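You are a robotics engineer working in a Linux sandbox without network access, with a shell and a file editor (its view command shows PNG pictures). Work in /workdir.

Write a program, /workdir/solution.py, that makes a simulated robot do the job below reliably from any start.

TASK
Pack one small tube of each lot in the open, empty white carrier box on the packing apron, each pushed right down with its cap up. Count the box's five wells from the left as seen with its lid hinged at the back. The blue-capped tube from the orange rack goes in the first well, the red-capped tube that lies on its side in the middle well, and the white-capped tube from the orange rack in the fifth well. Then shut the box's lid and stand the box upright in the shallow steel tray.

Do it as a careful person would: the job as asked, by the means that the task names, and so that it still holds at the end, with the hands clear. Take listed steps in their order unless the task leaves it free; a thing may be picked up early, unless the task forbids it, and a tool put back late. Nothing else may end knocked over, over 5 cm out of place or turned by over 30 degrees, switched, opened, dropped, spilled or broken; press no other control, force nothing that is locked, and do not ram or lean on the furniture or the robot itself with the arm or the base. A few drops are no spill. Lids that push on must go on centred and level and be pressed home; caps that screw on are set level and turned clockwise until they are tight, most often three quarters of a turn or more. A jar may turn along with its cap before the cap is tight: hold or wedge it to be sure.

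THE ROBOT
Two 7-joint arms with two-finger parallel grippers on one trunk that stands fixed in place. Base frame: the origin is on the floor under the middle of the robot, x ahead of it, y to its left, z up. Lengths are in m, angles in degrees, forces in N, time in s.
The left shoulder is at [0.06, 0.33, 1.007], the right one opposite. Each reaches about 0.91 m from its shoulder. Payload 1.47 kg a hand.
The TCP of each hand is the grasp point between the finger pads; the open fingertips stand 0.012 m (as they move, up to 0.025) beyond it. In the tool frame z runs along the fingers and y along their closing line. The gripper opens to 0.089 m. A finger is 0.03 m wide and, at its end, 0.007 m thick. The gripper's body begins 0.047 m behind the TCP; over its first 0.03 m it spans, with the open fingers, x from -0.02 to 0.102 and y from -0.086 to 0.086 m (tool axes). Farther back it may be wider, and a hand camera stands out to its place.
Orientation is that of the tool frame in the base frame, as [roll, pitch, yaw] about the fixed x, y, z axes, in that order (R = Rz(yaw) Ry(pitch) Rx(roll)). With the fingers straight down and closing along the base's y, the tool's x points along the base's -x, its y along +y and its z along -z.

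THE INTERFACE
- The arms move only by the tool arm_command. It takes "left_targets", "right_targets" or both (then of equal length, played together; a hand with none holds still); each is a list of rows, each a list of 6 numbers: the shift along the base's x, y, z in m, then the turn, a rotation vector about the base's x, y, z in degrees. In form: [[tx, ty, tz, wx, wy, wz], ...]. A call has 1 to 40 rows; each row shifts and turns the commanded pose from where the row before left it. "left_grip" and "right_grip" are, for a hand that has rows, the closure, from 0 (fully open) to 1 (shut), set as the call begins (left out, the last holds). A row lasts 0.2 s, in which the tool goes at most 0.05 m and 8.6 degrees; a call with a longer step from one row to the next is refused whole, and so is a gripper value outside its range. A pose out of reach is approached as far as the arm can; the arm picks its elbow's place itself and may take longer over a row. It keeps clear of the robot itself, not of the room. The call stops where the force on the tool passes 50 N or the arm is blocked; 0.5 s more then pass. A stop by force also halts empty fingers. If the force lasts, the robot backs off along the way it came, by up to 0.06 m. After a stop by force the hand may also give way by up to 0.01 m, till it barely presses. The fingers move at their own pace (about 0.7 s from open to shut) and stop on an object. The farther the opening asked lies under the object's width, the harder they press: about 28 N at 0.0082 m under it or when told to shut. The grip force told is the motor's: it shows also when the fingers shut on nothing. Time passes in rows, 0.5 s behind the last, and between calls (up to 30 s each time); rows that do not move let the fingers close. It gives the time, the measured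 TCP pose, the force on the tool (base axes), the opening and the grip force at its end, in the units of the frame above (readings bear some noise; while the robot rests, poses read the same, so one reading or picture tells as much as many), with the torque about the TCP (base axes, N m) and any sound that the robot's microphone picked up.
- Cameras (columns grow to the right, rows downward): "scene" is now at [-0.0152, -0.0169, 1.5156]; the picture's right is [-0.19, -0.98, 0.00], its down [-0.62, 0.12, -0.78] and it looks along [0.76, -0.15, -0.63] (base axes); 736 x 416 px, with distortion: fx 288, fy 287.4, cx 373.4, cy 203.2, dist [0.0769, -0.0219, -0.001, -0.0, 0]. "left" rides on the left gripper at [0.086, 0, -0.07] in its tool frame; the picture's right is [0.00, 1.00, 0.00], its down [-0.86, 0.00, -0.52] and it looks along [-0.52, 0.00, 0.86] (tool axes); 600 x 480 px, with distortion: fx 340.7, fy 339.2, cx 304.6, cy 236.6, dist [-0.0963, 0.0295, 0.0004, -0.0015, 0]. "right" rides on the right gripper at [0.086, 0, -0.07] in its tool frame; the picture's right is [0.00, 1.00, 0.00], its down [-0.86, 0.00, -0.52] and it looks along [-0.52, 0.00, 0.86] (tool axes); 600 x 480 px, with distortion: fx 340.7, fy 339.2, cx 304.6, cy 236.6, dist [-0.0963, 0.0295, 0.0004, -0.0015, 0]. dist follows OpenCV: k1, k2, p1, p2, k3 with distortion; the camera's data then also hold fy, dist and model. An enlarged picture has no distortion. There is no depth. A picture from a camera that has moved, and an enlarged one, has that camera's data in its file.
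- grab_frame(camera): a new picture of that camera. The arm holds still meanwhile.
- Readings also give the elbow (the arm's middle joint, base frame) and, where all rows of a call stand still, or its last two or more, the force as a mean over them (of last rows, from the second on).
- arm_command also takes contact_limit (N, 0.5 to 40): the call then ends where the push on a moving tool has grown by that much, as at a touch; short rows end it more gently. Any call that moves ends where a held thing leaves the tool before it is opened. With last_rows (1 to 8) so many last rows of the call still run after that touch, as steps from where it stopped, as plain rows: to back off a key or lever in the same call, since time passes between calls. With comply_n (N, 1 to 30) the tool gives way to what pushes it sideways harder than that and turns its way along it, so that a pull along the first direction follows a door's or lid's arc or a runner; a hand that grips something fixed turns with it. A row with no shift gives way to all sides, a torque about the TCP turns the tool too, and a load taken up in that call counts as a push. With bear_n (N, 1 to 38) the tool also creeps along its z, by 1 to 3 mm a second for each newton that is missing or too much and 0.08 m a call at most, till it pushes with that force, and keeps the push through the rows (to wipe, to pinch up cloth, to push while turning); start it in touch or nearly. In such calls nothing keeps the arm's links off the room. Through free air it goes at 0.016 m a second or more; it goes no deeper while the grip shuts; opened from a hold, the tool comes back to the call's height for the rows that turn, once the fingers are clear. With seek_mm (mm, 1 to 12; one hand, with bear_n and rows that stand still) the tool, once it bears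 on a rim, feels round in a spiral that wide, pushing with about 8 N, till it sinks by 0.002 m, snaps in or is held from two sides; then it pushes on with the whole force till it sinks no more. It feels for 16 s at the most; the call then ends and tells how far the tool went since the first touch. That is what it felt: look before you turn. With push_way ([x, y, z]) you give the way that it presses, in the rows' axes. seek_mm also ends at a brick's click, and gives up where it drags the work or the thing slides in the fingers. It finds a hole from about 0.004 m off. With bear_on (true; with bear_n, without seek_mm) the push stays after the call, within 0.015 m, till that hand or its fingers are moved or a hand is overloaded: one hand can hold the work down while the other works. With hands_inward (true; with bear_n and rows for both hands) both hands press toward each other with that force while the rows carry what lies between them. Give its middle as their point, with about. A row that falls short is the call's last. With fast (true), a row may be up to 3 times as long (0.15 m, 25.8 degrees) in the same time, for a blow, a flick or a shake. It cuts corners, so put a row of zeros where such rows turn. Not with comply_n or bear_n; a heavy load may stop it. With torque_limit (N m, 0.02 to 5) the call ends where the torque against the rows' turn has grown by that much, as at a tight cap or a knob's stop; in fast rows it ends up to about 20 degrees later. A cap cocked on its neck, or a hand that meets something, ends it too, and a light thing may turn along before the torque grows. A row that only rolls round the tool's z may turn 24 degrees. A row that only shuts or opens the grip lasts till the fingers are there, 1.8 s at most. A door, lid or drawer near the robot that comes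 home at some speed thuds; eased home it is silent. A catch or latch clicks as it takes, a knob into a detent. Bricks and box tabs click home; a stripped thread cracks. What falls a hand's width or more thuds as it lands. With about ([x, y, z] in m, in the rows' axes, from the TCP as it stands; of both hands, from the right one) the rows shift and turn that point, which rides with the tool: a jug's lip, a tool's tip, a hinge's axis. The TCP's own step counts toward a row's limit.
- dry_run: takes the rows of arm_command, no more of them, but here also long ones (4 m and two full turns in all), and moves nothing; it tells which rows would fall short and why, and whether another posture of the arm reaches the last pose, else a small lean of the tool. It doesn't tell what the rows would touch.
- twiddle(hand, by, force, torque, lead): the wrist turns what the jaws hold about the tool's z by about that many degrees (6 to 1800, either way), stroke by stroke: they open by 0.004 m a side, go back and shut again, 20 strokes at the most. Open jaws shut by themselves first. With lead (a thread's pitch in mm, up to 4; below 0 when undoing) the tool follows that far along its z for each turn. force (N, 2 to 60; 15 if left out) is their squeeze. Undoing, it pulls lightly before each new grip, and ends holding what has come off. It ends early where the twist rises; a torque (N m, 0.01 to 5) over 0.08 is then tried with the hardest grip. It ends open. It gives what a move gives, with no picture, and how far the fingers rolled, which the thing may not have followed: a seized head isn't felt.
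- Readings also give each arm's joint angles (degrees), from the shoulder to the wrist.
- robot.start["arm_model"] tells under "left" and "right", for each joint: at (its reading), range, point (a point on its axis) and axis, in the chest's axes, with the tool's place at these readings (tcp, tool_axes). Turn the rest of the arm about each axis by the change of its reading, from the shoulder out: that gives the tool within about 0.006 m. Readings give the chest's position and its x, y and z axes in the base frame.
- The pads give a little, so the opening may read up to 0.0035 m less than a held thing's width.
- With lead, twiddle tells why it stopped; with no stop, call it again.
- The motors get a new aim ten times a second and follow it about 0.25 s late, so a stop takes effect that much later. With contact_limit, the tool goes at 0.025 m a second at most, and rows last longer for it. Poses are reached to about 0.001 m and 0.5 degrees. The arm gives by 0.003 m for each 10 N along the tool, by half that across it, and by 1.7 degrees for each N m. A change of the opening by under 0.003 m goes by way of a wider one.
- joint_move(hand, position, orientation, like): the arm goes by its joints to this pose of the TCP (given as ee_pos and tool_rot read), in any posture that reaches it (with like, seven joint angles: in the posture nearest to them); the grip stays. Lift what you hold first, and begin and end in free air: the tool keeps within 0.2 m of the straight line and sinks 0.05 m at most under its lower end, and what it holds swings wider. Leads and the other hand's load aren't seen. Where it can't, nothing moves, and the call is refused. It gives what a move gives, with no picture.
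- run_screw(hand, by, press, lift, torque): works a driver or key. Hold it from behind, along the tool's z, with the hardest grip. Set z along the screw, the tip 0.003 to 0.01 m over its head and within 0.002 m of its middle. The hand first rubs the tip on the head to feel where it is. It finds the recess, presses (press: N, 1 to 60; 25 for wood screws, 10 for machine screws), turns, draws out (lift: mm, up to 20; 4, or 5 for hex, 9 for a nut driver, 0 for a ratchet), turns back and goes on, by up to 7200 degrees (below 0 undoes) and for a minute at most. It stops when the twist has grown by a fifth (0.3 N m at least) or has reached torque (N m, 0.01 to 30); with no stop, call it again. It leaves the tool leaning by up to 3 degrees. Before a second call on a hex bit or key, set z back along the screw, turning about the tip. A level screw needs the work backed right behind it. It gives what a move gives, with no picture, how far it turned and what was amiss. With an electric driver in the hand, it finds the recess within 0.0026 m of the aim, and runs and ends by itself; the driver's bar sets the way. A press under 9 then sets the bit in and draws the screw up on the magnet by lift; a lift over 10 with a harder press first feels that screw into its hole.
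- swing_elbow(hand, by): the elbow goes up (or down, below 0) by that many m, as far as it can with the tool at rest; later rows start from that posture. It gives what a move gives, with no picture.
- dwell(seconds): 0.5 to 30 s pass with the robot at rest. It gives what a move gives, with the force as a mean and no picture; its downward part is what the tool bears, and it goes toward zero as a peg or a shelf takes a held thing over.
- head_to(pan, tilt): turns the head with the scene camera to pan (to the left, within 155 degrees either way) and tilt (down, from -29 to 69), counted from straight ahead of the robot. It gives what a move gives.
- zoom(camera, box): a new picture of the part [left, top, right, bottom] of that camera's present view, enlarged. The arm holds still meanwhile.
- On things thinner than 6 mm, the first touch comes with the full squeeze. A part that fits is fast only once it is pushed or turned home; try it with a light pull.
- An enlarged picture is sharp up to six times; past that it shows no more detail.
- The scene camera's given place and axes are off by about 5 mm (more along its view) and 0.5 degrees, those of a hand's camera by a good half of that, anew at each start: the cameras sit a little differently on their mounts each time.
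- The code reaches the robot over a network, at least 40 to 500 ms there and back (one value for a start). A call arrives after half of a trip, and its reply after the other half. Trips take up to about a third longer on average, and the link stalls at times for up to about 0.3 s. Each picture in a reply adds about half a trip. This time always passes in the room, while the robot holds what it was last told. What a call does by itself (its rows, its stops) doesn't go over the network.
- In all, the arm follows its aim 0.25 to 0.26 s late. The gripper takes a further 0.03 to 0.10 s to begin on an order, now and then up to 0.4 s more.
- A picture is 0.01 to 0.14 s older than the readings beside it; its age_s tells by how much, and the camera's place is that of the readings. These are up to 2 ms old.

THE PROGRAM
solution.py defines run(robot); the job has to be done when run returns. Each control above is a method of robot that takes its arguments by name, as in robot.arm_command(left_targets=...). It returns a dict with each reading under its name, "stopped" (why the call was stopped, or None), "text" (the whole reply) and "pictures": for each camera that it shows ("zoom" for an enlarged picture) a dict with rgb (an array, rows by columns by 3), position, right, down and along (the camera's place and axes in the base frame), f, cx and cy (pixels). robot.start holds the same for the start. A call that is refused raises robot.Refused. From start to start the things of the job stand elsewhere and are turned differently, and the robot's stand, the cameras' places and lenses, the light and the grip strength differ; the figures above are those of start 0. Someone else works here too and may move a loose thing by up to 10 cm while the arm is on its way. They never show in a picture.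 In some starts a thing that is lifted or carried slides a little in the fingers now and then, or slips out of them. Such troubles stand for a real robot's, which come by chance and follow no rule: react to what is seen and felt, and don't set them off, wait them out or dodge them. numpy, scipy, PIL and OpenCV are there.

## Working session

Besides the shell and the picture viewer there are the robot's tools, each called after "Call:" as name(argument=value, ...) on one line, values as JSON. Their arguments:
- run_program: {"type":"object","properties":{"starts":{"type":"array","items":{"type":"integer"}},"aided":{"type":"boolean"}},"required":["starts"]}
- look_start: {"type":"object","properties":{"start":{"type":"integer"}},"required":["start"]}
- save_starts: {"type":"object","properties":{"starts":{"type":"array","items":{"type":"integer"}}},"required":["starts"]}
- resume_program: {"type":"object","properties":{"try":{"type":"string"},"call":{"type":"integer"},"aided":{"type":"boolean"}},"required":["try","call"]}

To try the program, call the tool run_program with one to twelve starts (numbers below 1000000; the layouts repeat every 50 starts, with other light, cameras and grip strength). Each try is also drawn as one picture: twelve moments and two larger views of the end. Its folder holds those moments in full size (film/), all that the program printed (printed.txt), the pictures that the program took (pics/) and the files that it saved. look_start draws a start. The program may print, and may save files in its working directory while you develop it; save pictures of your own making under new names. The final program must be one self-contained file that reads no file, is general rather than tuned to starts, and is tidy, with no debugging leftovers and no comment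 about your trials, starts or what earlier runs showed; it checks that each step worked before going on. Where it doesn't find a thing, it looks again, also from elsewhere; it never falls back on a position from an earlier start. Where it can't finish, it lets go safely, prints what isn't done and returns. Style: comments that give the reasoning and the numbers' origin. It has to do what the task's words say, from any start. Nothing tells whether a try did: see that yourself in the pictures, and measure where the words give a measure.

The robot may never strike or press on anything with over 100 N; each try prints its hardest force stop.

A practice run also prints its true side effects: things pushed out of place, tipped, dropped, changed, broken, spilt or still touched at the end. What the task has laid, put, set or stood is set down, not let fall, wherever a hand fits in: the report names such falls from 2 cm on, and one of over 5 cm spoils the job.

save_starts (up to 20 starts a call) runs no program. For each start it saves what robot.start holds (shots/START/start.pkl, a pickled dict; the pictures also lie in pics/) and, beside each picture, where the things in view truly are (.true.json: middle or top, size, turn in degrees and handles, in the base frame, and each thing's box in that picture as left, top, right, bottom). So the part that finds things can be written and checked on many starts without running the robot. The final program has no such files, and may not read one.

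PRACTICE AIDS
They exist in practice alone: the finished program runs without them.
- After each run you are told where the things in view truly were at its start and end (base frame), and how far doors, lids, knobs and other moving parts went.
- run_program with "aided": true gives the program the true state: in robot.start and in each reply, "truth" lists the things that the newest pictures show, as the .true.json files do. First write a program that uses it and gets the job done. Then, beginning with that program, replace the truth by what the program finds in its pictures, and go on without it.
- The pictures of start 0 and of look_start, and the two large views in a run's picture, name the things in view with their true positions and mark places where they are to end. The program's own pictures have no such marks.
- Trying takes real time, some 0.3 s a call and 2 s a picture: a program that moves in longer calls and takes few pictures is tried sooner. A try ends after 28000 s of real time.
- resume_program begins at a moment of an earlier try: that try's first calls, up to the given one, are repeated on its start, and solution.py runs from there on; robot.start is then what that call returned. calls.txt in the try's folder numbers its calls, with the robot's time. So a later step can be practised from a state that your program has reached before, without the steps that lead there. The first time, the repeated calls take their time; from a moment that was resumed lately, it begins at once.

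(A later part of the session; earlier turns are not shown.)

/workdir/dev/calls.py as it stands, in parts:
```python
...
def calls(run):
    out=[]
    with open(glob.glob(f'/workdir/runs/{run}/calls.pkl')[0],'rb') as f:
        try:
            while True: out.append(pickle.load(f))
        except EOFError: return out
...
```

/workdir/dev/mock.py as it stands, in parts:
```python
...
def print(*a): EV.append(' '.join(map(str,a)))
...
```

Call:
run_program(starts=[70,72,74,76,78,81,83,85,87,89,116,167], aided=true)

```text
start 70: the program ran to its end; ended at 455 s after 281 calls; force stops 0; side effects: none; picture: runs/041_start70/film.png
truly, at the start (base frame, m): small tube middle [0.757, -0.186, 0.846], turned -90.0 degrees; first well of the carrier box in dial pocket 4 top [0.665, 0.104, 0.822], turned -58.0 degrees; racked small tube middle [0.757, -0.108, 0.846], turned -90.0 degrees; last well of the carrier box in dial pocket 4 top [0.697, 0.054, 0.822], turned -58.0 degrees; red-capped old-lot tube middle [0.653, 0.003, 0.826], turned 0.0 degrees; middle well of the carrier box in dial pocket 4 top [0.681, 0.079, 0.822], turned -58.0 degrees; box lid middle [0.695, 0.088, 0.883], turned to 120.0 degrees (shut 0.0, open 115.0); carrier box middle [0.681, 0.079, 0.845], turned -58.0 degrees; steel tray middle [0.616, -0.146, 0.828], turned -109.0 degrees; tube rack middle [0.77, -0.16, 0.831], turned -90.0 degrees
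truly, at the end (base frame, m): small tube middle [0.624, -0.12, 0.849], turned -116.0 degrees; first well of the carrier box in dial pocket 4 top [0.625, -0.12, 0.826], turned -109.0 degrees; racked small tube middle [0.606, -0.176, 0.849], turned -130.0 degrees; last well of the carrier box in dial pocket 4 top [0.605, -0.177, 0.826], turned -109.0 degrees; red-capped old-lot tube middle [0.615, -0.15, 0.849], turned -35.0 degrees; middle well of the carrier box in dial pocket 4 top [0.615, -0.149, 0.826], turned -109.0 degrees; box lid middle [0.613, -0.148, 0.875], turned to 0.1 degrees (shut 0.0, open 115.0); carrier box middle [0.615, -0.149, 0.849], turned -109.0 degrees; steel tray middle [0.616, -0.146, 0.828], turned -109.0 degrees; print button middle [0.763, -0.565, 0.9], slid to -0.0 (shut 0.0, open 0.004); index button middle [0.796, 0.463, 0.895], slid to -0.0 (shut 0.0, open 0.004); check button middle [0.796, 0.398, 0.895], slid to -0.0 (shut 0.0, open 0.004); reset button middle [0.796, 0.527, 0.895], slid to -0.0 (shut 0.0, open 0.004); emergency stop button middle [0.8, 0.591, 0.916], slid to 0.0 (shut 0.0, open 0.007); label printer middle [0.801, -0.535, 0.857], turned -90.0 degrees; printer lid middle [0.841, -0.535, 0.902], turned to -0.0 degrees (shut 0.0, open 105.0)
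truly, parts that move: box lid turns from 0 (shut) to 115 (open) degrees: 120 at the start, -0 to 120.2 on the way, 0.1 at the end; top drawer slides from 0 (shut) to 340 (open) mm: 0 at the start, 0 to 0 on the way, 0 at the end; check scale tare button slides from 0 (shut) to 2 (open) mm: -0 at the start, -0 to -0 on the way, -0 at the end; print button slides from 0 (shut) to 4 (open) mm: -0 at the start, -0 to -0 on the way, -0 at the end; check button slides from 0 (shut) to 4 (open) mm: -0 at the start, -0 to -0 on the way, -0 at the end; printer lid turns from 0 (shut) to 105 (open) degrees: -0 at the start, -0 to -0 on the way, -0 at the end; box lid turns from 0 (shut) to 115 (open) degrees: 120 at the start, 120 to 120 on the way, 120 at the end; box lid turns from 0 (shut) to 115 (open) degrees: -0 at the start, -0 to -0 on the way, -0 at the end
454 Done: the three tubes are packed, and the shut box stands in the tray.

start 72: the program ran to its end; ended at 507 s after 316 calls; force stops 0; side effects: none; picture: runs/041_start72/film.png
truly, at the start (base frame, m): small tube middle [0.707, -0.136, 0.846], turned -90.0 degrees; first well of the carrier box in dial pocket 4 top [0.561, 0.103, 0.822], turned 71.0 degrees; racked small tube middle [0.707, -0.058, 0.846], turned -90.0 degrees; last well of the carrier box in dial pocket 4 top [0.581, 0.159, 0.822], turned 71.0 degrees; red-capped old-lot tube middle [0.603, 0.053, 0.826], turned 0.0 degrees; middle well of the carrier box in dial pocket 4 top [0.571, 0.131, 0.822], turned 71.0 degrees; box lid middle [0.555, 0.136, 0.883], turned to 120.0 degrees (shut 0.0, open 115.0); carrier box middle [0.571, 0.131, 0.845], turned 71.0 degrees; steel tray middle [0.613, -0.293,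 0.828], turned -85.0 degrees; print button middle [0.713, -0.515, 0.9], slid to -0.0 (shut 0.0, open 0.004); reject bin middle [0.665, -0.81, 0.855], turned -94.0 degrees; label printer cord middle [0.745, -0.623, 0.831]; shipping carton left flap middle [0.662, -0.919, 0.904], turned to 7.0 degrees (shut -90.0, open 60.0); label printer plug middle [0.802, -0.678, 0.872], turned -90.0 degrees; label printer middle [0.751, -0.485, 0.857], turned -90.0 degrees; printer lid middle [0.791, -0.485, 0.902], turned to -0.0 degrees (shut 0.0, open 105.0)
truly, at the end (base frame, m): small tube middle [0.615, -0.322, 0.849], turned 81.0 degrees; first well of the carrier box in dial pocket 4 top [0.615, -0.323, 0.826], turned 95.0 degrees; racked small tube middle [0.61, -0.263, 0.849], turned 77.0 degrees; last well of the carrier box in dial pocket 4 top [0.61, -0.263, 0.826], turned 95.0 degrees; red-capped old-lot tube middle [0.612, -0.294, 0.849], turned 163.0 degrees; middle well of the carrier box in dial pocket 4 top [0.612, -0.293, 0.826], turned 95.0 degrees; box lid middle [0.614, -0.292, 0.875], turned to 0.0 degrees (shut 0.0, open 115.0); carrier box middle [0.612, -0.293, 0.849], turned 95.0 degrees; steel tray middle [0.613, -0.293, 0.828], turned -85.0 degrees; print button middle [0.713, -0.515, 0.9], slid to -0.0 (shut 0.0, open 0.004); check button middle [0.746, 0.448, 0.895], slid to -0.0 (shut 0.0, open 0.004); index button middle [0.746, 0.513, 0.895], slid to -0.0 (shut 0.0, open 0.004); reset button middle [0.746, 0.577, 0.895], slid to -0.0 (shut 0.0, open 0.004); label printer middle [0.751, -0.485, 0.857], turned -90.0 degrees; printer lid middle [0.791, -0.485, 0.902], turned to -0.0 degrees (shut 0.0, open 105.0); emergency stop button middle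 [0.75, 0.641, 0.916], slid to 0.0 (shut 0.0, open 0.007)
truly, parts that move: box lid turns from 0 (shut) to 115 (open) degrees: 120 at the start, -0 to 120.3 on the way, 0 at the end; print button slides from 0 (shut) to 4 (open) mm: -0 at the start, -0 to -0 on the way, -0 at the end; shipping carton left flap turns from -90 (shut) to 60 (open) degrees: 7 at the start, 7 to 7 on the way, 7 at the end; printer lid turns from 0 (shut) to 105 (open) degrees: -0 at the start, -0 to -0 on the way, -0 at the end; check scale tare button slides from 0 (shut) to 2 (open) mm: -0 at the start, -0 to -0 on the way, -0 at the end; top drawer slides from 0 (shut) to 340 (open) mm: 0 at the start, 0 to 0 on the way, 0 at the end; check button slides from 0 (shut) to 4 (open) mm: -0 at the start, -0 to -0 on the way, -0 at the end; box lid turns from 0 (shut) to 115 (open) degrees: 120 at the start, 120 to 120 on the way, 120 at the end
278 Trouble: the right hand lost what it held
507 Done: the three tubes are packed, and the shut box stands in the tray.

start 74: the program ran to its end; ended at 524 s after 338 calls; force stops 0; side effects: none; picture: runs/041_start74/film.png
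truly, at the start (base frame, m): small tube middle [0.757, -0.186, 0.846], turned -90.0 degrees; first well of the carrier box in dial pocket 4 top [0.634, 0.132, 0.822], turned -84.0 degrees; racked small tube middle [0.757, -0.108, 0.846], turned -90.0 degrees; last well of the carrier box in dial pocket 4 top [0.64, 0.072, 0.822], turned -84.0 degrees; red-capped old-lot tube middle [0.653, 0.003, 0.826], turned 0.0 degrees; middle well of the carrier box in dial pocket 4 top [0.637, 0.102, 0.822], turned -84.0 degrees; box lid middle [0.654, 0.104, 0.883], turned to 120.0 degrees (shut 0.0, open 115.0); carrier box middle [0.637, 0.102, 0.845], turned -84.0 degrees; steel tray middle [0.529, -0.269, 0.828], turned 61.0 degrees; print button middle [0.763, -0.565, 0.9], slid to -0.0 (shut 0.0, open 0.004); reject bin middle [0.715, -0.86, 0.855], turned -94.0 degrees; label printer cord middle [0.796, -0.672, 0.831]; shipping carton left flap middle [0.712, -0.969, 0.904], turned to 7.0 degrees (shut -90.0, open 60.0); label printer middle [0.801, -0.535, 0.857], turned -90.0 degrees; label printer plug middle [0.852, -0.727, 0.872], turned -90.0 degrees; printer lid middle [0.841, -0.535, 0.902], turned to -0.0 degrees (shut 0.0, open 105.0)
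truly, at the end (base frame, m): small tube middle [0.544, -0.243, 0.849], turned -129.0 degrees; first well of the carrier box in dial pocket 4 top [0.543, -0.243, 0.826], turned -119.0 degrees; racked small tube middle [0.514, -0.296, 0.849], turned -178.0 degrees; last well of the carrier box in dial pocket 4 top [0.514, -0.296, 0.826], turned -119.0 degrees; red-capped old-lot tube middle [0.529, -0.269, 0.849], turned -40.0 degrees; middle well of the carrier box in dial pocket 4 top [0.529, -0.269, 0.826], turned -119.0 degrees; box lid middle [0.527, -0.268, 0.875], turned to 0.0 degrees (shut 0.0, open 115.0); carrier box middle [0.529, -0.269, 0.849], turned -119.0 degrees; steel tray middle [0.529, -0.269, 0.828], turned 61.0 degrees; print button middle [0.763, -0.565, 0.9], slid to -0.0 (shut 0.0, open 0.004); index button middle [0.795, 0.463, 0.895], slid to -0.0 (shut 0.0, open 0.004); check button middle [0.795, 0.399, 0.895], slid to -0.0 (shut 0.0, open 0.004); reset button middle [0.795, 0.527, 0.895], slid to -0.0 (shut 0.0, open 0.004); emergency stop button middle [0.8, 0.591, 0.916], slid to 0.0 (shut 0.0, open 0.007); label printer middle [0.801, -0.535, 0.857], turned -90.0 degrees; printer lid middle [0.841, -0.535, 0.902], turned to -0.0 degrees (shut 0.0, open 105.0)
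truly, parts that move: box lid turns from 0 (shut) to 115 (open) degrees: 120 at the start, -0 to 120.2 on the way, 0 at the end; print button slides from 0 (shut) to 4 (open) mm: -0 at the start, -0 to -0 on the way, -0 at the end; shipping carton left flap turns from -90 (shut) to 60 (open) degrees: 7 at the start, 7 to 7 on the way, 7 at the end; printer lid turns from 0 (shut) to 105 (open) degrees: -0 at the start, -0 to -0 on the way, -0 at the end; check scale tare button slides from 0 (shut) to 2 (open) mm: -0 at the start, -0 to -0 on the way, -0 at the end; top drawer slides from 0 (shut) to 340 (open) mm: 0 at the start, 0 to 0 on the way, 0 at the end; check button slides from 0 (shut) to 4 (open) mm: -0 at the start, -0 to -0 on the way, -0 at the end; index button slides from 0 (shut) to 4 (open) mm: -0 at the start, -0 to -0 on the way, -0 at the end
261 Trouble: the right hand lost what it held
524 Done: the three tubes are packed, and the shut box stands in the tray.

start 76: the program ran to its end; ended at 410 s after 252 calls; force stops 0; side effects: none; picture: runs/041_start76/film.png
truly, at the start (base frame, m): small tube middle [0.807, -0.136, 0.846], turned -90.0 degrees; racked small tube middle [0.807, -0.058, 0.846], turned -90.0 degrees; last well of the carrier box in dial pocket 4 top [0.642, 0.153, 0.822], turned -164.0 degrees; red-capped old-lot tube middle [0.703, 0.053, 0.826], turned 0.0 degrees; box lid middle [0.676, 0.146, 0.883], turned to 120.0 degrees (shut 0.0, open 115.0); carrier box middle [0.671, 0.162, 0.845], turned -164.0 degrees; steel tray middle [0.66, -0.36, 0.828], turned -41.0 degrees
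truly, at the end (base frame, m): small tube middle [0.682, -0.377, 0.849], turned 122.0 degrees; first well of the carrier box in dial pocket 4 top [0.681, -0.377, 0.826], turned 139.0 degrees; racked small tube middle [0.636, -0.337, 0.849], turned 121.0 degrees; last well of the carrier box in dial pocket 4 top [0.636, -0.338, 0.826], turned 139.0 degrees; red-capped old-lot tube middle [0.658, -0.357, 0.849], turned -147.0 degrees; middle well of the carrier box in dial pocket 4 top [0.659, -0.357, 0.826], turned 139.0 degrees; box lid middle [0.66, -0.356, 0.875], turned to 0.0 degrees (shut 0.0, open 115.0); carrier box middle [0.659, -0.357, 0.849], turned 139.0 degrees; steel tray middle [0.66, -0.36, 0.828], turned -41.0 degrees; print button middle [0.813, -0.515, 0.9], slid to -0.0 (shut 0.0, open 0.004); check button middle [0.846, 0.448, 0.895], slid to -0.0 (shut 0.0, open 0.004); index button middle [0.846, 0.513, 0.895], slid to -0.0 (shut 0.0, open 0.004); reset button middle [0.846, 0.577, 0.895], slid to -0.0 (shut 0.0, open 0.004); label printer middle [0.851, -0.485, 0.857], turned -90.0 degrees; emergency stop button middle [0.85, 0.641, 0.916], slid to 0.0 (shut 0.0, open 0.007); printer lid middle [0.891, -0.485, 0.902], turned to -0.0 degrees (shut 0.0, open 105.0)
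truly, parts that move: box lid turns from 0 (shut) to 115 (open) degrees: 120 at the start, -0 to 120.1 on the way, 0 at the end; print button slides from 0 (shut) to 4 (open) mm: -0 at the start, -0 to -0 on the way, -0 at the end; printer lid turns from 0 (shut) to 105 (open) degrees: -0 at the start, -0 to -0 on the way, -0 at the end; box lid turns from 0 (shut) to 115 (open) degrees: 120 at the start, 120 to 120 on the way, 120 at the end; top drawer slides from 0 (shut) to 340 (open) mm: 0 at the start, 0 to 0 on the way, 0 at the end; check button slides from 0 (shut) to 4 (open) mm: -0 at the start, -0 to -0 on the way, -0 at the end; box lid turns from 0 (shut) to 115 (open) degrees: -0 at the start, -0 to -0 on the way, -0 at the end; box lid turns from 0 (shut) to 115 (open) degrees: 120 at the start, 120 to 120 on the way, 120 at the end
410 Done: the three tubes are packed, and the shut box stands in the tray.

start 78: the program ran to its end; ended at 523 s after 297 calls; force stops 0; side effects: none; picture: runs/041_start78/film.png
truly, at the start (base frame, m): small tube middle [0.707, -0.186, 0.846], turned -90.0 degrees; first well of the carrier box in dial pocket 4 top [0.609, 0.136, 0.822], turned -62.0 degrees; racked small tube middle [0.707, -0.108, 0.846], turned -90.0 degrees; last well of the carrier box in dial pocket 4 top [0.637, 0.083, 0.822], turned -62.0 degrees; red-capped old-lot tube middle [0.603, 0.003, 0.826], turned 0.0 degrees; middle well of the carrier box in dial pocket 4 top [0.623, 0.11, 0.822], turned -62.0 degrees; box lid middle [0.638, 0.118, 0.883], turned to 120.0 degrees (shut 0.0, open 115.0); carrier box middle [0.623, 0.11, 0.845], turned -62.0 degrees; steel tray middle [0.528, -0.213, 0.828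], turned -53.0 degrees; print button middle [0.713, -0.565, 0.9], slid to -0.0 (shut 0.0, open 0.004); reject bin middle [0.665, -0.86, 0.855], turned -94.0 degrees; label printer cord middle [0.745, -0.673, 0.831]; label printer middle [0.751, -0.535, 0.857], turned -90.0 degrees; label printer plug middle [0.802, -0.728, 0.872], turned -90.0 degrees; printer lid middle [0.791, -0.535, 0.902], turned to -0.0 degrees (shut 0.0, open 105.0); shipping carton left flap middle [0.662, -0.969, 0.904], turned to 7.0 degrees (shut -90.0, open 60.0)
truly, at the end (base frame, m): small tube middle [0.509, -0.186, 0.849], turned -68.0 degrees; first well of the carrier box in dial pocket 4 top [0.509, -0.188, 0.826], turned -54.0 degrees; racked small tube middle [0.544, -0.236, 0.849], turned -77.0 degrees; last well of the carrier box in dial pocket 4 top [0.544, -0.236, 0.826], turned -54.0 degrees; red-capped old-lot tube middle [0.527, -0.211, 0.849], turned 24.0 degrees; middle well of the carrier box in dial pocket 4 top [0.527, -0.212, 0.826], turned -54.0 degrees; box lid middle [0.525, -0.213, 0.875], turned to 0.0 degrees (shut 0.0, open 115.0); carrier box middle [0.527, -0.212, 0.849], turned -54.0 degrees; steel tray middle [0.528, -0.213, 0.828], turned -53.0 degrees; print button middle [0.713, -0.565, 0.9], slid to -0.0 (shut 0.0, open 0.004); index button middle [0.746, 0.463, 0.895], slid to -0.0 (shut 0.0, open 0.004); check button middle [0.746, 0.398, 0.895], slid to -0.0 (shut 0.0, open 0.004); reset button middle [0.746, 0.527, 0.895], slid to -0.0 (shut 0.0, open 0.004); emergency stop button middle [0.75, 0.591, 0.916], slid to 0.0 (shut 0.0, open 0.007); label printer middle [0.751, -0.535, 0.857], turned -90.0 degrees; printer lid middle [0.791, -0.535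, 0.902], turned to -0.0 degrees (shut 0.0, open 105.0)
truly, parts that move: box lid turns from 0 (shut) to 115 (open) degrees: 120 at the start, -0 to 120.2 on the way, 0 at the end; print button slides from 0 (shut) to 4 (open) mm: -0 at the start, -0 to -0 on the way, -0 at the end; printer lid turns from 0 (shut) to 105 (open) degrees: -0 at the start, -0 to -0 on the way, -0 at the end; shipping carton left flap turns from -90 (shut) to 60 (open) degrees: 7 at the start, 7 to 7 on the way, 7 at the end; check scale tare button slides from 0 (shut) to 2 (open) mm: -0 at the start, -0 to -0 on the way, -0 at the end; top drawer slides from 0 (shut) to 340 (open) mm: 0 at the start, 0 to 0 on the way, 0 at the end; check button slides from 0 (shut) to 4 (open) mm: -0 at the start, -0 to -0 on the way, -0 at the end; box lid turns from 0 (shut) to 115 (open) degrees: 120 at the start, 120 to 120 on the way, 120 at the end
523 Done: the three tubes are packed, and the shut box stands in the tray.

start 81: the program ran to its end; ended at 441 s after 285 calls; force stops 0; side effects: none; picture: runs/041_start81/film.png
truly, at the start (base frame, m): small tube middle [0.807, -0.136, 0.846], turned -90.0 degrees; first well of the carrier box in dial pocket 4 top [0.706, 0.127, 0.822], turned -15.0 degrees; racked small tube middle [0.807, -0.058, 0.846], turned -90.0 degrees; last well of the carrier box in dial pocket 4 top [0.764, 0.112, 0.822], turned -15.0 degrees; red-capped old-lot tube middle [0.703, 0.053, 0.826], turned 0.0 degrees; middle well of the carrier box in dial pocket 4 top [0.735, 0.12, 0.822], turned -15.0 degrees; box lid middle [0.739, 0.136, 0.883], turned to 120.0 degrees (shut 0.0, open 115.0); carrier box middle [0.735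, 0.12, 0.845], turned -15.0 degrees; steel tray middle [0.576, -0.351, 0.828], turned 165.0 degrees
truly, at the end (base frame, m): small tube middle [0.603, -0.358, 0.849], turned 147.0 degrees; first well of the carrier box in dial pocket 4 top [0.603, -0.357, 0.826], turned 165.0 degrees; racked small tube middle [0.544, -0.342, 0.849], turned 142.0 degrees; last well of the carrier box in dial pocket 4 top [0.545, -0.342, 0.826], turned 165.0 degrees; red-capped old-lot tube middle [0.574, -0.35, 0.849], turned -123.0 degrees; middle well of the carrier box in dial pocket 4 top [0.574, -0.35, 0.826], turned 165.0 degrees; box lid middle [0.574, -0.348, 0.875], turned to 0.1 degrees (shut 0.0, open 115.0); carrier box middle [0.574, -0.35, 0.849], turned 165.0 degrees; steel tray middle [0.576, -0.351, 0.828], turned 165.0 degrees; check button middle [0.846, 0.448, 0.895], slid to -0.0 (shut 0.0, open 0.004); index button middle [0.846, 0.513, 0.895], slid to -0.0 (shut 0.0, open 0.004); reset button middle [0.846, 0.577, 0.895], slid to -0.0 (shut 0.0, open 0.004); label printer middle [0.851, -0.485, 0.857], turned -90.0 degrees; emergency stop button middle [0.85, 0.641, 0.916], slid to 0.0 (shut 0.0, open 0.007); printer lid middle [0.891, -0.485, 0.902], turned to -0.0 degrees (shut 0.0, open 105.0); label printer cord middle [0.845, -0.623, 0.831]
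truly, parts that move: box lid turns from 0 (shut) to 115 (open) degrees: 120 at the start, 0.1 to 120.2 on the way, 0.1 at the end; print button slides from 0 (shut) to 4 (open) mm: -0 at the start, -0 to -0 on the way, -0 at the end; printer lid turns from 0 (shut) to 105 (open) degrees: -0 at the start, -0 to -0 on the way, -0 at the end; box lid turns from 0 (shut) to 115 (open) degrees: 120 at the start, 120 to 120 on the way, 120 at the end; top drawer slides from 0 (shut) to 340 (open) mm: 0 at the start, 0 to 0 on the way, 0 at the end; box lid turns from 0 (shut) to 115 (open) degrees: -0 at the start, -0 to -0 on the way, -0 at the end; check button slides from 0 (shut) to 4 (open) mm: -0 at the start, -0 to -0 on the way, -0 at the end; box lid turns from 0 (shut) to 115 (open) degrees: 120 at the start, 120 to 120 on the way, 120 at the end
441 Done: the three tubes are packed, and the shut box stands in the tray.

start 83: the program ran to its end; ended at 538 s after 279 calls; force stops 0; side effects: none; picture: runs/041_start83/film.png
truly, at the start (base frame, m): small tube middle [0.757, -0.186, 0.846], turned -90.0 degrees; first well of the carrier box in dial pocket 4 top [0.688, 0.057, 0.822], turned 113.0 degrees; racked small tube middle [0.757, -0.108, 0.846], turned -90.0 degrees; last well of the carrier box in dial pocket 4 top [0.664, 0.113, 0.822], turned 113.0 degrees; red-capped old-lot tube middle [0.653, 0.003, 0.826], turned 0.0 degrees; middle well of the carrier box in dial pocket 4 top [0.676, 0.085, 0.822], turned 113.0 degrees; box lid middle [0.66, 0.078, 0.883], turned to 120.0 degrees (shut 0.0, open 115.0); carrier box middle [0.676, 0.085, 0.845], turned 113.0 degrees; steel tray middle [0.54, -0.05, 0.828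], turned 23.0 degrees
truly, at the end (base frame, m): small tube middle [0.567, -0.04, 0.849], turned -171.0 degrees; first well of the carrier box in dial pocket 4 top [0.567, -0.04, 0.826], turned -158.0 degrees; racked small tube middle [0.511, -0.062, 0.849], turned -179.0 degrees; last well of the carrier box in dial pocket 4 top [0.511, -0.062, 0.826], turned -158.0 degrees; red-capped old-lot tube middle [0.538, -0.05, 0.849], turned -84.0 degrees; middle well of the carrier box in dial pocket 4 top [0.539, -0.051, 0.826], turned -158.0 degrees; box lid middle [0.538, -0.049, 0.875], turned to 0.0 degrees (shut 0.0, open 115.0); carrier box middle [0.539, -0.051, 0.849], turned -158.0 degrees; steel tray middle [0.539, -0.051, 0.828], turned 22.0 degrees; print button middle [0.763, -0.565, 0.9], slid to -0.0 (shut 0.0, open 0.004); index button middle [0.795, 0.463, 0.895], slid to -0.0 (shut 0.0, open 0.004); check button middle [0.795, 0.399, 0.895], slid to -0.0 (shut 0.0, open 0.004); reset button middle [0.795, 0.527, 0.895], slid to -0.0 (shut 0.0, open 0.004); emergency stop button middle [0.8, 0.591, 0.916], slid to 0.0 (shut 0.0, open 0.007); label printer middle [0.801, -0.535, 0.857], turned -90.0 degrees; printer lid middle [0.841, -0.535, 0.902], turned to -0.0 degrees (shut 0.0, open 105.0)
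truly, parts that move: box lid turns from 0 (shut) to 115 (open) degrees: 120 at the start, -0 to 120.4 on the way, 0 at the end; check button slides from 0 (shut) to 4 (open) mm: -0 at the start, -0 to -0 on the way, -0 at the end; top drawer slides from 0 (shut) to 340 (open) mm: 0 at the start, 0 to 0 on the way, 0 at the end; check scale tare button slides from 0 (shut) to 2 (open) mm: -0 at the start, -0 to -0 on the way, -0 at the end; print button slides from 0 (shut) to 4 (open) mm: -0 at the start, -0 to -0 on the way, -0 at the end; printer lid turns from 0 (shut) to 105 (open) degrees: -0 at the start, -0 to -0 on the way, -0 at the end; box lid turns from 0 (shut) to 115 (open) degrees: 120 at the start, 120 to 120 on the way, 120 at the end; box lid turns from 0 (shut) to 115 (open) degrees: -0 at the start, -0 to -0 on the way, -0 at the end
538 Done: the three tubes are packed, and the shut box stands in the tray.

start 85: the program ran to its end; ended at 564 s after 319 calls; force stops 0; side effects: none; picture: runs/041_start85/film.png
truly, at the start (base frame, m): small tube middle [0.707, -0.186, 0.846], turned -90.0 degrees; first well of the carrier box in dial pocket 4 top [0.616, 0.076, 0.822], turned -159.0 degrees; racked small tube middle [0.707, -0.108, 0.846], turned -90.0 degrees; last well of the carrier box in dial pocket 4 top [0.56, 0.054, 0.822], turned -159.0 degrees; red-capped old-lot tube middle [0.603, 0.003, 0.826], turned 0.0 degrees; middle well of the carrier box in dial pocket 4 top [0.588, 0.065, 0.822], turned -159.0 degrees; box lid middle [0.594, 0.049, 0.883], turned to 120.0 degrees (shut 0.0, open 115.0); carrier box middle [0.588, 0.065, 0.845], turned -159.0 degrees; steel tray middle [0.563, -0.135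, 0.828], turned 154.0 degrees
truly, at the end (base frame, m): small tube middle [0.589, -0.147, 0.849], turned 144.0 degrees; first well of the carrier box in dial pocket 4 top [0.589, -0.147, 0.826], turned 154.0 degrees; racked small tube middle [0.536, -0.121, 0.849], turned 133.0 degrees; last well of the carrier box in dial pocket 4 top [0.535, -0.121, 0.826], turned 154.0 degrees; red-capped old-lot tube middle [0.562, -0.134, 0.849], turned 48.0 degrees; middle well of the carrier box in dial pocket 4 top [0.562, -0.134, 0.826], turned 154.0 degrees; box lid middle [0.563, -0.132, 0.875], turned to 0.0 degrees (shut 0.0, open 115.0); carrier box middle [0.562, -0.134, 0.849], turned 154.0 degrees; steel tray middle [0.563, -0.135, 0.828], turned 154.0 degrees; print button middle [0.713, -0.565, 0.9], slid to -0.0 (shut 0.0, open 0.004); index button middle [0.746, 0.463, 0.895], slid to -0.0 (shut 0.0, open 0.004); check button middle [0.746, 0.398, 0.895], slid to -0.0 (shut 0.0, open 0.004); reset button middle [0.746, 0.527, 0.895], slid to -0.0 (shut 0.0, open 0.004); emergency stop button middle [0.75, 0.591, 0.916], slid to 0.0 (shut 0.0, open 0.007); label printer middle [0.751, -0.535, 0.857], turned -90.0 degrees; printer lid middle [0.791, -0.535, 0.902], turned to -0.0 degrees (shut 0.0, open 105.0)
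truly, parts that move: box lid turns from 0 (shut) to 115 (open) degrees: 120 at the start, -0 to 120.8 on the way, 0 at the end; top drawer slides from 0 (shut) to 340 (open) mm: 0 at the start, 0 to 0 on the way, 0 at the end; check scale tare button slides from 0 (shut) to 2 (open) mm: -0 at the start, -0 to -0 on the way, -0 at the end; print button slides from 0 (shut) to 4 (open) mm: -0 at the start, -0 to -0 on the way, -0 at the end; printer lid turns from 0 (shut) to 105 (open) degrees: -0 at the start, -0 to -0 on the way, -0 at the end; check button slides from 0 (shut) to 4 (open) mm: -0 at the start, -0 to -0 on the way, -0 at the end; box lid turns from 0 (shut) to 115 (open) degrees: 120 at the start, 120 to 120 on the way, 120 at the end; box lid turns from 0 (shut) to 115 (open) degrees: -0 at the start, -0 to -0 on the way, -0 at the end
218 Trouble: the left fingers stopped at 0.0002 m, not 0.012 m
564 Done: the three tubes are packed, and the shut box stands in the tray.

start 87: the program ran to its end; ended at 716 s after 447 calls; force stops 0; side effects: none; picture: runs/041_start87/film.png
truly, at the start (base frame, m): small tube middle [0.707, -0.236, 0.846], turned -90.0 degrees; first well of the carrier box in dial pocket 4 top [0.616, 0.091, 0.822], turned 175.0 degrees; racked small tube middle [0.707, -0.158, 0.846], turned -90.0 degrees; last well of the carrier box in dial pocket 4 top [0.556, 0.097, 0.822], turned 175.0 degrees; red-capped old-lot tube middle [0.603, -0.047, 0.826], turned 0.0 degrees; middle well of the carrier box in dial pocket 4 top [0.586, 0.094, 0.822], turned 175.0 degrees; box lid middle [0.584, 0.077, 0.883], turned to 120.0 degrees (shut 0.0, open 115.0); carrier box middle [0.586, 0.094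, 0.845], turned 175.0 degrees; steel tray middle [0.493, -0.077, 0.828], turned 109.0 degrees; check button middle [0.746, 0.348, 0.895], slid to -0.0 (shut 0.0, open 0.004); index button middle [0.746, 0.413, 0.895], slid to -0.0 (shut 0.0, open 0.004); print button middle [0.713, -0.615, 0.9], slid to -0.0 (shut 0.0, open 0.004); top drawer middle [0.542, 0.09, 0.655], slid to 0.0 (shut 0.0, open 0.34); emergency stop button middle [0.75, 0.541, 0.916], slid to 0.0 (shut 0.0, open 0.007); feeder switch middle [0.836, 0.413, 0.901], turned to 0.0 degrees (shut 0.0, open 90.0)
truly, at the end (base frame, m): small tube middle [0.482, -0.047, 0.849], turned -72.0 degrees; first well of the carrier box in dial pocket 4 top [0.481, -0.048, 0.826], turned -70.0 degrees; racked small tube middle [0.502, -0.103, 0.849], turned -176.0 degrees; last well of the carrier box in dial pocket 4 top [0.501, -0.104, 0.826], turned -70.0 degrees; red-capped old-lot tube middle [0.492, -0.075, 0.849], turned 8.0 degrees; middle well of the carrier box in dial pocket 4 top [0.491, -0.076, 0.826], turned -70.0 degrees; box lid middle [0.489, -0.077, 0.875], turned to 0.0 degrees (shut 0.0, open 115.0); carrier box middle [0.491, -0.076, 0.849], turned -70.0 degrees; steel tray middle [0.493, -0.077, 0.828], turned 109.0 degrees; reset button middle [0.746, 0.477, 0.895], slid to -0.0 (shut 0.0, open 0.004); index button middle [0.746, 0.413, 0.895], slid to -0.0 (shut 0.0, open 0.004); emergency stop button middle [0.75, 0.541, 0.916], slid to 0.0 (shut 0.0, open 0.007); print button middle [0.713, -0.615, 0.9], slid to -0.0 (shut 0.0, open 0.004); check button middle [0.746, 0.348, 0.895], slid to -0.0 (shut 0.0, open 0.004); label printer middle [0.751, -0.585, 0.857], turned -90.0 degrees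; printer lid middle [0.791, -0.585, 0.902], turned to -0.0 degrees (shut 0.0, open 105.0)
truly, parts that move: box lid turns from 0 (shut) to 115 (open) degrees: 120 at the start, -0 to 120.2 on the way, 0 at the end; check button slides from 0 (shut) to 4 (open) mm: -0 at the start, -0 to -0 on the way, -0 at the end; index button slides from 0 (shut) to 4 (open) mm: -0 at the start, -0 to -0 on the way, -0 at the end; print button slides from 0 (shut) to 4 (open) mm: -0 at the start, -0 to -0 on the way, -0 at the end; top drawer slides from 0 (shut) to 340 (open) mm: 0 at the start, 0 to 0 on the way, 0 at the end; emergency stop button slides from 0 (shut) to 7 (open) mm: 0 at the start, 0 to 0 on the way, 0 at the end; feeder switch turns from 0 (shut) to 90 (open) degrees: 0 at the start, 0 to 0 on the way, 0 at the end; check scale tare button slides from 0 (shut) to 2 (open) mm: -0 at the start, -0 to -0 on the way, -0 at the end
304 Trouble: the left arm was stopped: stopped in row 3 (right hand): the held thing left the tool; the commanded 
310 Trouble: the right hand lost what it held
438 Trouble: the left hand lost what it held
716 Done: the three tubes are packed, and the shut box stands in the tray.

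start 89: the program ran to its end; ended at 460 s after 299 calls; force stops 0; side effects: none; picture: runs/041_start89/film.png
truly, at the start (base frame, m): small tube middle [0.807, -0.186, 0.846], turned -90.0 degrees; first well of the carrier box in dial pocket 4 top [0.764, 0.129, 0.822], turned 174.0 degrees; racked small tube middle [0.807, -0.108, 0.846], turned -90.0 degrees; last well of the carrier box in dial pocket 4 top [0.704, 0.135, 0.822], turned 174.0 degrees; red-capped old-lot tube middle [0.703, 0.003, 0.826], turned 0.0 degrees; middle well of the carrier box in dial pocket 4 top [0.734, 0.132, 0.822], turned 174.0 degrees; box lid middle [0.732, 0.115, 0.883], turned to 120.0 degrees (shut 0.0, open 115.0); carrier box middle [0.734, 0.132, 0.845], turned 174.0 degrees; steel tray middle [0.594, -0.02, 0.828], turned 93.0 degrees
truly, at the end (base frame, m): small tube middle [0.593, 0.019, 0.849], turned -97.0 degrees; first well of the carrier box in dial pocket 4 top [0.593, 0.018, 0.826], turned -87.0 degrees; racked small tube middle [0.597, -0.042, 0.849], turned -112.0 degrees; last well of the carrier box in dial pocket 4 top [0.596, -0.041, 0.826], turned -87.0 degrees; red-capped old-lot tube middle [0.595, -0.011, 0.849], turned -11.0 degrees; middle well of the carrier box in dial pocket 4 top [0.594, -0.012, 0.826], turned -87.0 degrees; box lid middle [0.592, -0.012, 0.875], turned to 0.0 degrees (shut 0.0, open 115.0); carrier box middle [0.594, -0.012, 0.849], turned -87.0 degrees; steel tray middle [0.594, -0.02, 0.828], turned 93.0 degrees; print button middle [0.813, -0.565, 0.9], slid to -0.0 (shut 0.0, open 0.004); index button middle [0.846, 0.463, 0.895], slid to -0.0 (shut 0.0, open 0.004); check button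 middle [0.846, 0.398, 0.895], slid to -0.0 (shut 0.0, open 0.004); reset button middle [0.846, 0.527, 0.895], slid to -0.0 (shut 0.0, open 0.004); emergency stop button middle [0.85, 0.591, 0.916], slid to 0.0 (shut 0.0, open 0.007); label printer middle [0.851, -0.535, 0.857], turned -90.0 degrees; printer lid middle [0.891, -0.535, 0.902], turned to -0.0 degrees (shut 0.0, open 105.0)
truly, parts that move: box lid turns from 0 (shut) to 115 (open) degrees: 120 at the start, -0 to 120.3 on the way, 0 at the end; print button slides from 0 (shut) to 4 (open) mm: -0 at the start, -0 to -0 on the way, -0 at the end; printer lid turns from 0 (shut) to 105 (open) degrees: -0 at the start, -0 to -0 on the way, -0 at the end; box lid turns from 0 (shut) to 115 (open) degrees: 120 at the start, 120 to 120 on the way, 120 at the end; check button slides from 0 (shut) to 4 (open) mm: -0 at the start, -0 to -0 on the way, -0 at the end; top drawer slides from 0 (shut) to 340 (open) mm: 0 at the start, 0 to 0 on the way, 0 at the end; index button slides from 0 (shut) to 4 (open) mm: -0 at the start, -0 to -0 on the way, -0 at the end; box lid turns from 0 (shut) to 115 (open) degrees: -0 at the start, -0 to -0 on the way, -0 at the end
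460 Done: the three tubes are packed, and the shut box stands in the tray.

start 116: the program ran to its end; ended at 400 s after 286 calls; force stops 0; side effects: none; picture: runs/041_start116/film.png
truly, at the start (base frame, m): small tube middle [0.707, -0.186, 0.846], turned -90.0 degrees; first well of the carrier box in dial pocket 4 top [0.611, 0.166, 0.822], turned -99.0 degrees; racked small tube middle [0.707, -0.108, 0.846], turned -90.0 degrees; last well of the carrier box in dial pocket 4 top [0.601, 0.106, 0.822], turned -99.0 degrees; red-capped old-lot tube middle [0.603, 0.003, 0.826], turned 0.0 degrees; middle well of the carrier box in dial pocket 4 top [0.606, 0.136, 0.822], turned -99.0 degrees; box lid middle [0.623, 0.133, 0.883], turned to 120.0 degrees (shut 0.0, open 115.0); carrier box middle [0.606, 0.136, 0.845], turned -99.0 degrees; steel tray middle [0.545, -0.398, 0.828], turned 125.0 degrees; print button middle [0.713, -0.565, 0.9], slid to -0.0 (shut 0.0, open 0.004); reject bin middle [0.665, -0.86, 0.855], turned -94.0 degrees; label printer cord middle [0.746, -0.672, 0.831]; label printer middle [0.751, -0.535, 0.857], turned -90.0 degrees; label printer plug middle [0.802, -0.727, 0.872], turned -90.0 degrees; printer lid middle [0.791, -0.535, 0.902], turned to -0.0 degrees (shut 0.0, open 105.0); shipping carton left flap middle [0.662, -0.969, 0.904], turned to 7.0 degrees (shut -90.0, open 60.0)
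truly, at the end (base frame, m): small tube middle [0.562, -0.421, 0.849], turned 114.0 degrees; first well of the carrier box in dial pocket 4 top [0.561, -0.421, 0.826], turned 125.0 degrees; racked small tube middle [0.528, -0.372, 0.849], turned 110.0 degrees; last well of the carrier box in dial pocket 4 top [0.527, -0.372, 0.826], turned 125.0 degrees; red-capped old-lot tube middle [0.544, -0.396, 0.849], turned -160.0 degrees; middle well of the carrier box in dial pocket 4 top [0.544, -0.397, 0.826], turned 125.0 degrees; box lid middle [0.546, -0.395, 0.875], turned to 0.0 degrees (shut 0.0, open 115.0); carrier box middle [0.544, -0.397, 0.849], turned 125.0 degrees; steel tray middle [0.545, -0.398, 0.828], turned 125.0 degrees; print button middle [0.713, -0.565, 0.9], slid to -0.0 (shut 0.0, open 0.004); index button middle [0.745, 0.463, 0.895], slid to -0.0 (shut 0.0, open 0.004); check button middle [0.745, 0.399, 0.895], slid to -0.0 (shut 0.0, open 0.004); reset button middle [0.745, 0.527, 0.895], slid to -0.0 (shut 0.0, open 0.004); emergency stop button middle [0.75, 0.591, 0.916], slid to 0.0 (shut 0.0, open 0.007); label printer middle [0.751, -0.535, 0.857], turned -90.0 degrees; printer lid middle [0.791, -0.535, 0.902], turned to -0.0 degrees (shut 0.0, open 105.0)
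truly, parts that move: box lid turns from 0 (shut) to 115 (open) degrees: 120 at the start, -0 to 122.3 on the way, 0 at the end; print button slides from 0 (shut) to 4 (open) mm: -0 at the start, -0 to -0 on the way, -0 at the end; printer lid turns from 0 (shut) to 105 (open) degrees: -0 at the start, -0 to -0 on the way, -0 at the end; shipping carton left flap turns from -90 (shut) to 60 (open) degrees: 7 at the start, 7 to 7 on the way, 7 at the end; check button slides from 0 (shut) to 4 (open) mm: -0 at the start, -0 to -0 on the way, -0 at the end; top drawer slides from 0 (shut) to 340 (open) mm: 0 at the start, 0 to 0 on the way, 0 at the end; check scale tare button slides from 0 (shut) to 2 (open) mm: -0 at the start, -0 to -0 on the way, -0 at the end; index button slides from 0 (shut) to 4 (open) mm: -0 at the start, -0 to -0 on the way, -0 at the end
400 Done: the three tubes are packed, and the shut box stands in the tray.

start 167: the program ran to its end; ended at 736 s after 376 calls; force stops 0; side effects: none; picture: runs/041_start167/film.png
truly, at the start (base frame, m): small tube middle [0.757, -0.136, 0.846], turned -90.0 degrees; first well of the carrier box in dial pocket 4 top [0.636, 0.106, 0.822], turned 30.0 degrees; racked small tube middle [0.757, -0.058, 0.846], turned -90.0 degrees; last well of the carrier box in dial pocket 4 top [0.688, 0.136, 0.822], turned 30.0 degrees; red-capped old-lot tube middle [0.653, 0.053, 0.826], turned 0.0 degrees; middle well of the carrier box in dial pocket 4 top [0.662, 0.121, 0.822], turned 30.0 degrees; box lid middle [0.654, 0.136, 0.883], turned to 120.0 degrees (shut 0.0, open 115.0); carrier box middle [0.662, 0.121, 0.845], turned 30.0 degrees; steel tray middle [0.59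, -0.084, 0.828], turned -27.0 degrees; tube rack middle [0.77, -0.11, 0.831], turned -90.0 degrees
truly, at the end (base frame, m): small tube middle [0.616, -0.097, 0.849], turned 133.0 degrees; first well of the carrier box in dial pocket 4 top [0.616, -0.096, 0.826], turned 153.0 degrees; racked small tube middle [0.562, -0.07, 0.849], turned 104.0 degrees; last well of the carrier box in dial pocket 4 top [0.562, -0.07, 0.826], turned 153.0 degrees; red-capped old-lot tube middle [0.589, -0.084, 0.849], turned -136.0 degrees; middle well of the carrier box in dial pocket 4 top [0.589, -0.083, 0.826], turned 153.0 degrees; box lid middle [0.59, -0.081, 0.875], turned to 0.0 degrees (shut 0.0, open 115.0); carrier box middle [0.589, -0.083, 0.849], turned 153.0 degrees; steel tray middle [0.59, -0.084, 0.828], turned -27.0 degrees; print button middle [0.763, -0.515, 0.9], slid to -0.0 (shut 0.0, open 0.004); check button middle [0.795, 0.449, 0.895], slid to -0.0 (shut 0.0, open 0.004); index button middle [0.795, 0.513, 0.895], slid to -0.0 (shut 0.0, open 0.004); reset button middle [0.795, 0.577, 0.895], slid to -0.0 (shut 0.0, open 0.004); label printer middle [0.801, -0.485, 0.857], turned -90.0 degrees; printer lid middle [0.841, -0.485, 0.902], turned to -0.0 degrees (shut 0.0, open 105.0); emergency stop button middle [0.8, 0.641, 0.916], slid to 0.0 (shut 0.0, open 0.007)
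truly, parts that move: box lid turns from 0 (shut) to 115 (open) degrees: 120 at the start, -0 to 120.2 on the way, 0 at the end; print button slides from 0 (shut) to 4 (open) mm: -0 at the start, -0 to -0 on the way, -0 at the end; check scale tare button slides from 0 (shut) to 2 (open) mm: -0 at the start, -0 to -0 on the way, -0 at the end; printer lid turns from 0 (shut) to 105 (open) degrees: -0 at the start, -0 to -0 on the way, -0 at the end; box lid turns from 0 (shut) to 115 (open) degrees: 120 at the start, 120 to 120 on the way, 120 at the end; top drawer slides from 0 (shut) to 340 (open) mm: 0 at the start, 0 to 0 on the way, 0 at the end; box lid turns from 0 (shut) to 115 (open) degrees: -0 at the start, -0 to -0 on the way, -0 at the end; check button slides from 0 (shut) to 4 (open) mm: -0 at the start, -0 to -0 on the way, -0 at the end
253 Trouble: the left hand lost what it held
475 Trouble: the right hand lost what it held
476 Trouble: the left arm was stopped: stopped in row 1 (right hand): the held thing left the tool; the commanded 
736 Done: the three tubes are packed, and the shut box stands in the tray.
```

```bash
cd /workdir; grep -n -B8 -A8 "PRINT Trouble" runs/041_start85/say.txt | cut -c1-220; python3 - <<'EOF'
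import pickle,numpy as np
def load(r):
    f=open(f'/workdir/runs/{r}/calls.pkl','rb');C=[]
    while True:
        try:C.append(pickle.load(f))
        except Exception:break
    return C
for r,name in(('041_start83','steel tray'),('041_start85','red-capped old-lot tube')):
    last=None
    for c in load(r):
        t=c['T'].get(name)
        if t and (t['centre'],t['yaw'])!=last and c['rep'].get('time_s',0)<(230 if '85' in r else 1e9): print(r,c['n'],c['control'],c['rep'].get('time_s'),t['centre'],t['yaw']); last=(t['centre'],t['yaw'])
EOF
tail -14 runs/041_start89/say.txt | cut -c1-200
```

```text
64- 187.5    #31 press/recognise StandingTube blue [0.581, 0.13, 0.822] 0 share 0.96 looks True n1 err [-0.17 -0.01] 99.0 tilt 0 z 0.845
65- 194.9    touch left press z 0.8974 [-1.0, -0.5, 0.4]
66- 200.3 PICK red
67- 200.3 LAY_READY red
68- 200.3 MOVE red
69- 205.9    #32 pick/lay_ready/move/confirm/recognise LyingTube red [0.603, 0.003, 0.82] -96 share 0.88 looks True n1 err [-0.24  0.05] -96.3 tilt 88 z 0.826
70- 205.9    #32 pick/lay_ready/move/confirm/recognise LyingTube red [0.6, 0.006, 0.82] -95 share 0.22 looks True n1 err [-3.25  3.23] -94.8 tilt 88 z 0.826
71- 215.3    touch left take z 0.8448 [-0.3, 0.1, 1.0]
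72: 217.8 PRINT Trouble: the left fingers stopped at 0.0002 m, not 0.012 m
73- 217.8    at attempt > work > pick > lay_ready > move > take > grip
74- 217.8 CLEAR_UP
75- 238.5    #35 survey/recognise Rack rack [0.719, -0.158, 0.819] -90 share 0.98 looks True n1 err [-0.76  1.98] 0.0 tilt 0 z 0.831
76- 238.5    #35 survey/recognise Rack rack [0.714, -0.156, 0.82] -90 share 0.14 looks True n1 err [-6.06  4.31] 0.1 tilt 0 z 0.831
77- 238.5    #36 survey/recognise Tray tray [0.561, -0.134, 0.821] -26 share 1.00 looks True n1 err [-1.66  0.85] 179.7 tilt 0 z 0.828
78- 238.5    #36 survey/recognise Tray tray [0.562, -0.137, 0.817] -26 share 0.62 looks True n1 err [-0.74 -2.41] -179.5 tilt 0 z 0.828
79- 238.5    #37 survey/recognise Box box [0.582, 0.1, 0.82] -90 share 1.00 looks True n1 err [-0.37  0.48] 0.0 tilt 0 z 0.845
80- 238.5    #37 survey/recognise Box box [0.582, 0.1, 0.82] -90 share 1.00 looks True n1 err [-0.37  0.48] 0.1 tilt 0 z 0.845
041_start83 1 arm_command 1.0 [0.54, -0.05, 0.828] 23.0
041_start83 58 arm_command 124.8 [0.539, -0.051, 0.828] 22.0
041_start85 1 arm_command 0.9 [0.603, 0.003, 0.826] 0.0
041_start85 113 arm_command 210.8 [0.599, -0.068, 0.826] -166.0
041_start85 175 zoom None [0.613, -0.01, 0.826] 7.0
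041_start85 195 zoom None [0.55, 0.1, 0.904] 165.0
041_start85 199 zoom None [0.582, 0.101, 0.903] 166.0
041_start85 216 zoom None [0.582, 0.1, 0.845] 165.0
041_start85 306 zoom None [0.562, -0.134, 0.882] 49.0
041_start85 311 zoom None [0.562, -0.134, 0.849] 48.0
 426.8    #53 stand_in_tray/move/confirm/recognise ShutBox box [0.683, 0.002, 0.821] -90 share 1.00 looks True n1 err [-0.1  -0.44] 0.3 tilt 0 z 0.845
 426.8    #53 stand_in_tray/move/confirm/recognise ShutBox box [0.683, 0.002, 0.821] -90 share 1.00 looks True n1 err [-0.1  -0.44] 0.3 tilt 0 z 0.845
 435.9    took left box opening 0.0215 yaw -90 lean 15 twist -62
 440.7    #54 stand_in_tray/move/confirm/recognise Tray tray [0.594, -0.019, 0.821] -86 share 0.84 looks True n1 err [0.3  0.59] -179.1 tilt 0 z 0.828
 440.7    #54 stand_in_tray/move/confirm/recognise Tray tray [0.594, -0.013, 0.821] -86 share 0.80 looks True n1 err [-0.17  7.26] -179.0 tilt 0 z 0.828
 440.7    SET_DOWN left [0.594, -0.006, 0.876] yaw -87 lean 15 twist -55 [13.9, 29.3, 17.9, 91.2, 4.9, 52.9, -60.6]
 445.6    touch left set_down z 0.8763 [-0.1, 0.8, -0.1]
 449.6    #55 stand_in_tray/move/confirm/recognise ShutBox box [0.594, -0.012, 0.825] -87 share 1.00 looks True n1 err [0.11 0.08] 0.3 tilt 0 z 0.849
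 449.6    #55 stand_in_tray/move/confirm/recognise ShutBox box [0.594, -0.012, 0.825] -87 share 1.00 looks True n1 err [0.1  0.08] 0.3 tilt 0 z 0.849
 457.3    #56 stand_in_tray/confirm/recognise Tray tray [0.594, -0.018, 0.821] -87 share 0.79 looks True n1 err [0.49 2.18] -179.6 tilt 0 z 0.828
 457.3    #56 stand_in_tray/confirm/recognise Tray tray [0.594, -0.019, 0.82] -86 share 0.64 looks True n1 err [0.25 0.75] -178.9 tilt 0 z 0.828
 457.3    #57 stand_in_tray/confirm/recognise ShutBox box [0.594, -0.011, 0.825] -87 share 1.00 looks True n1 err [-0.02  0.67] 0.2 tilt 0 z 0.849
 457.3    #57 stand_in_tray/confirm/recognise ShutBox box [0.594, -0.011, 0.825] -87 share 1.00 looks True n1 err [-0.02  0.67] 0.2 tilt 0 z 0.849
 460.4 PRINT Done: the three tubes are packed, and the shut box stands in the tray.
```

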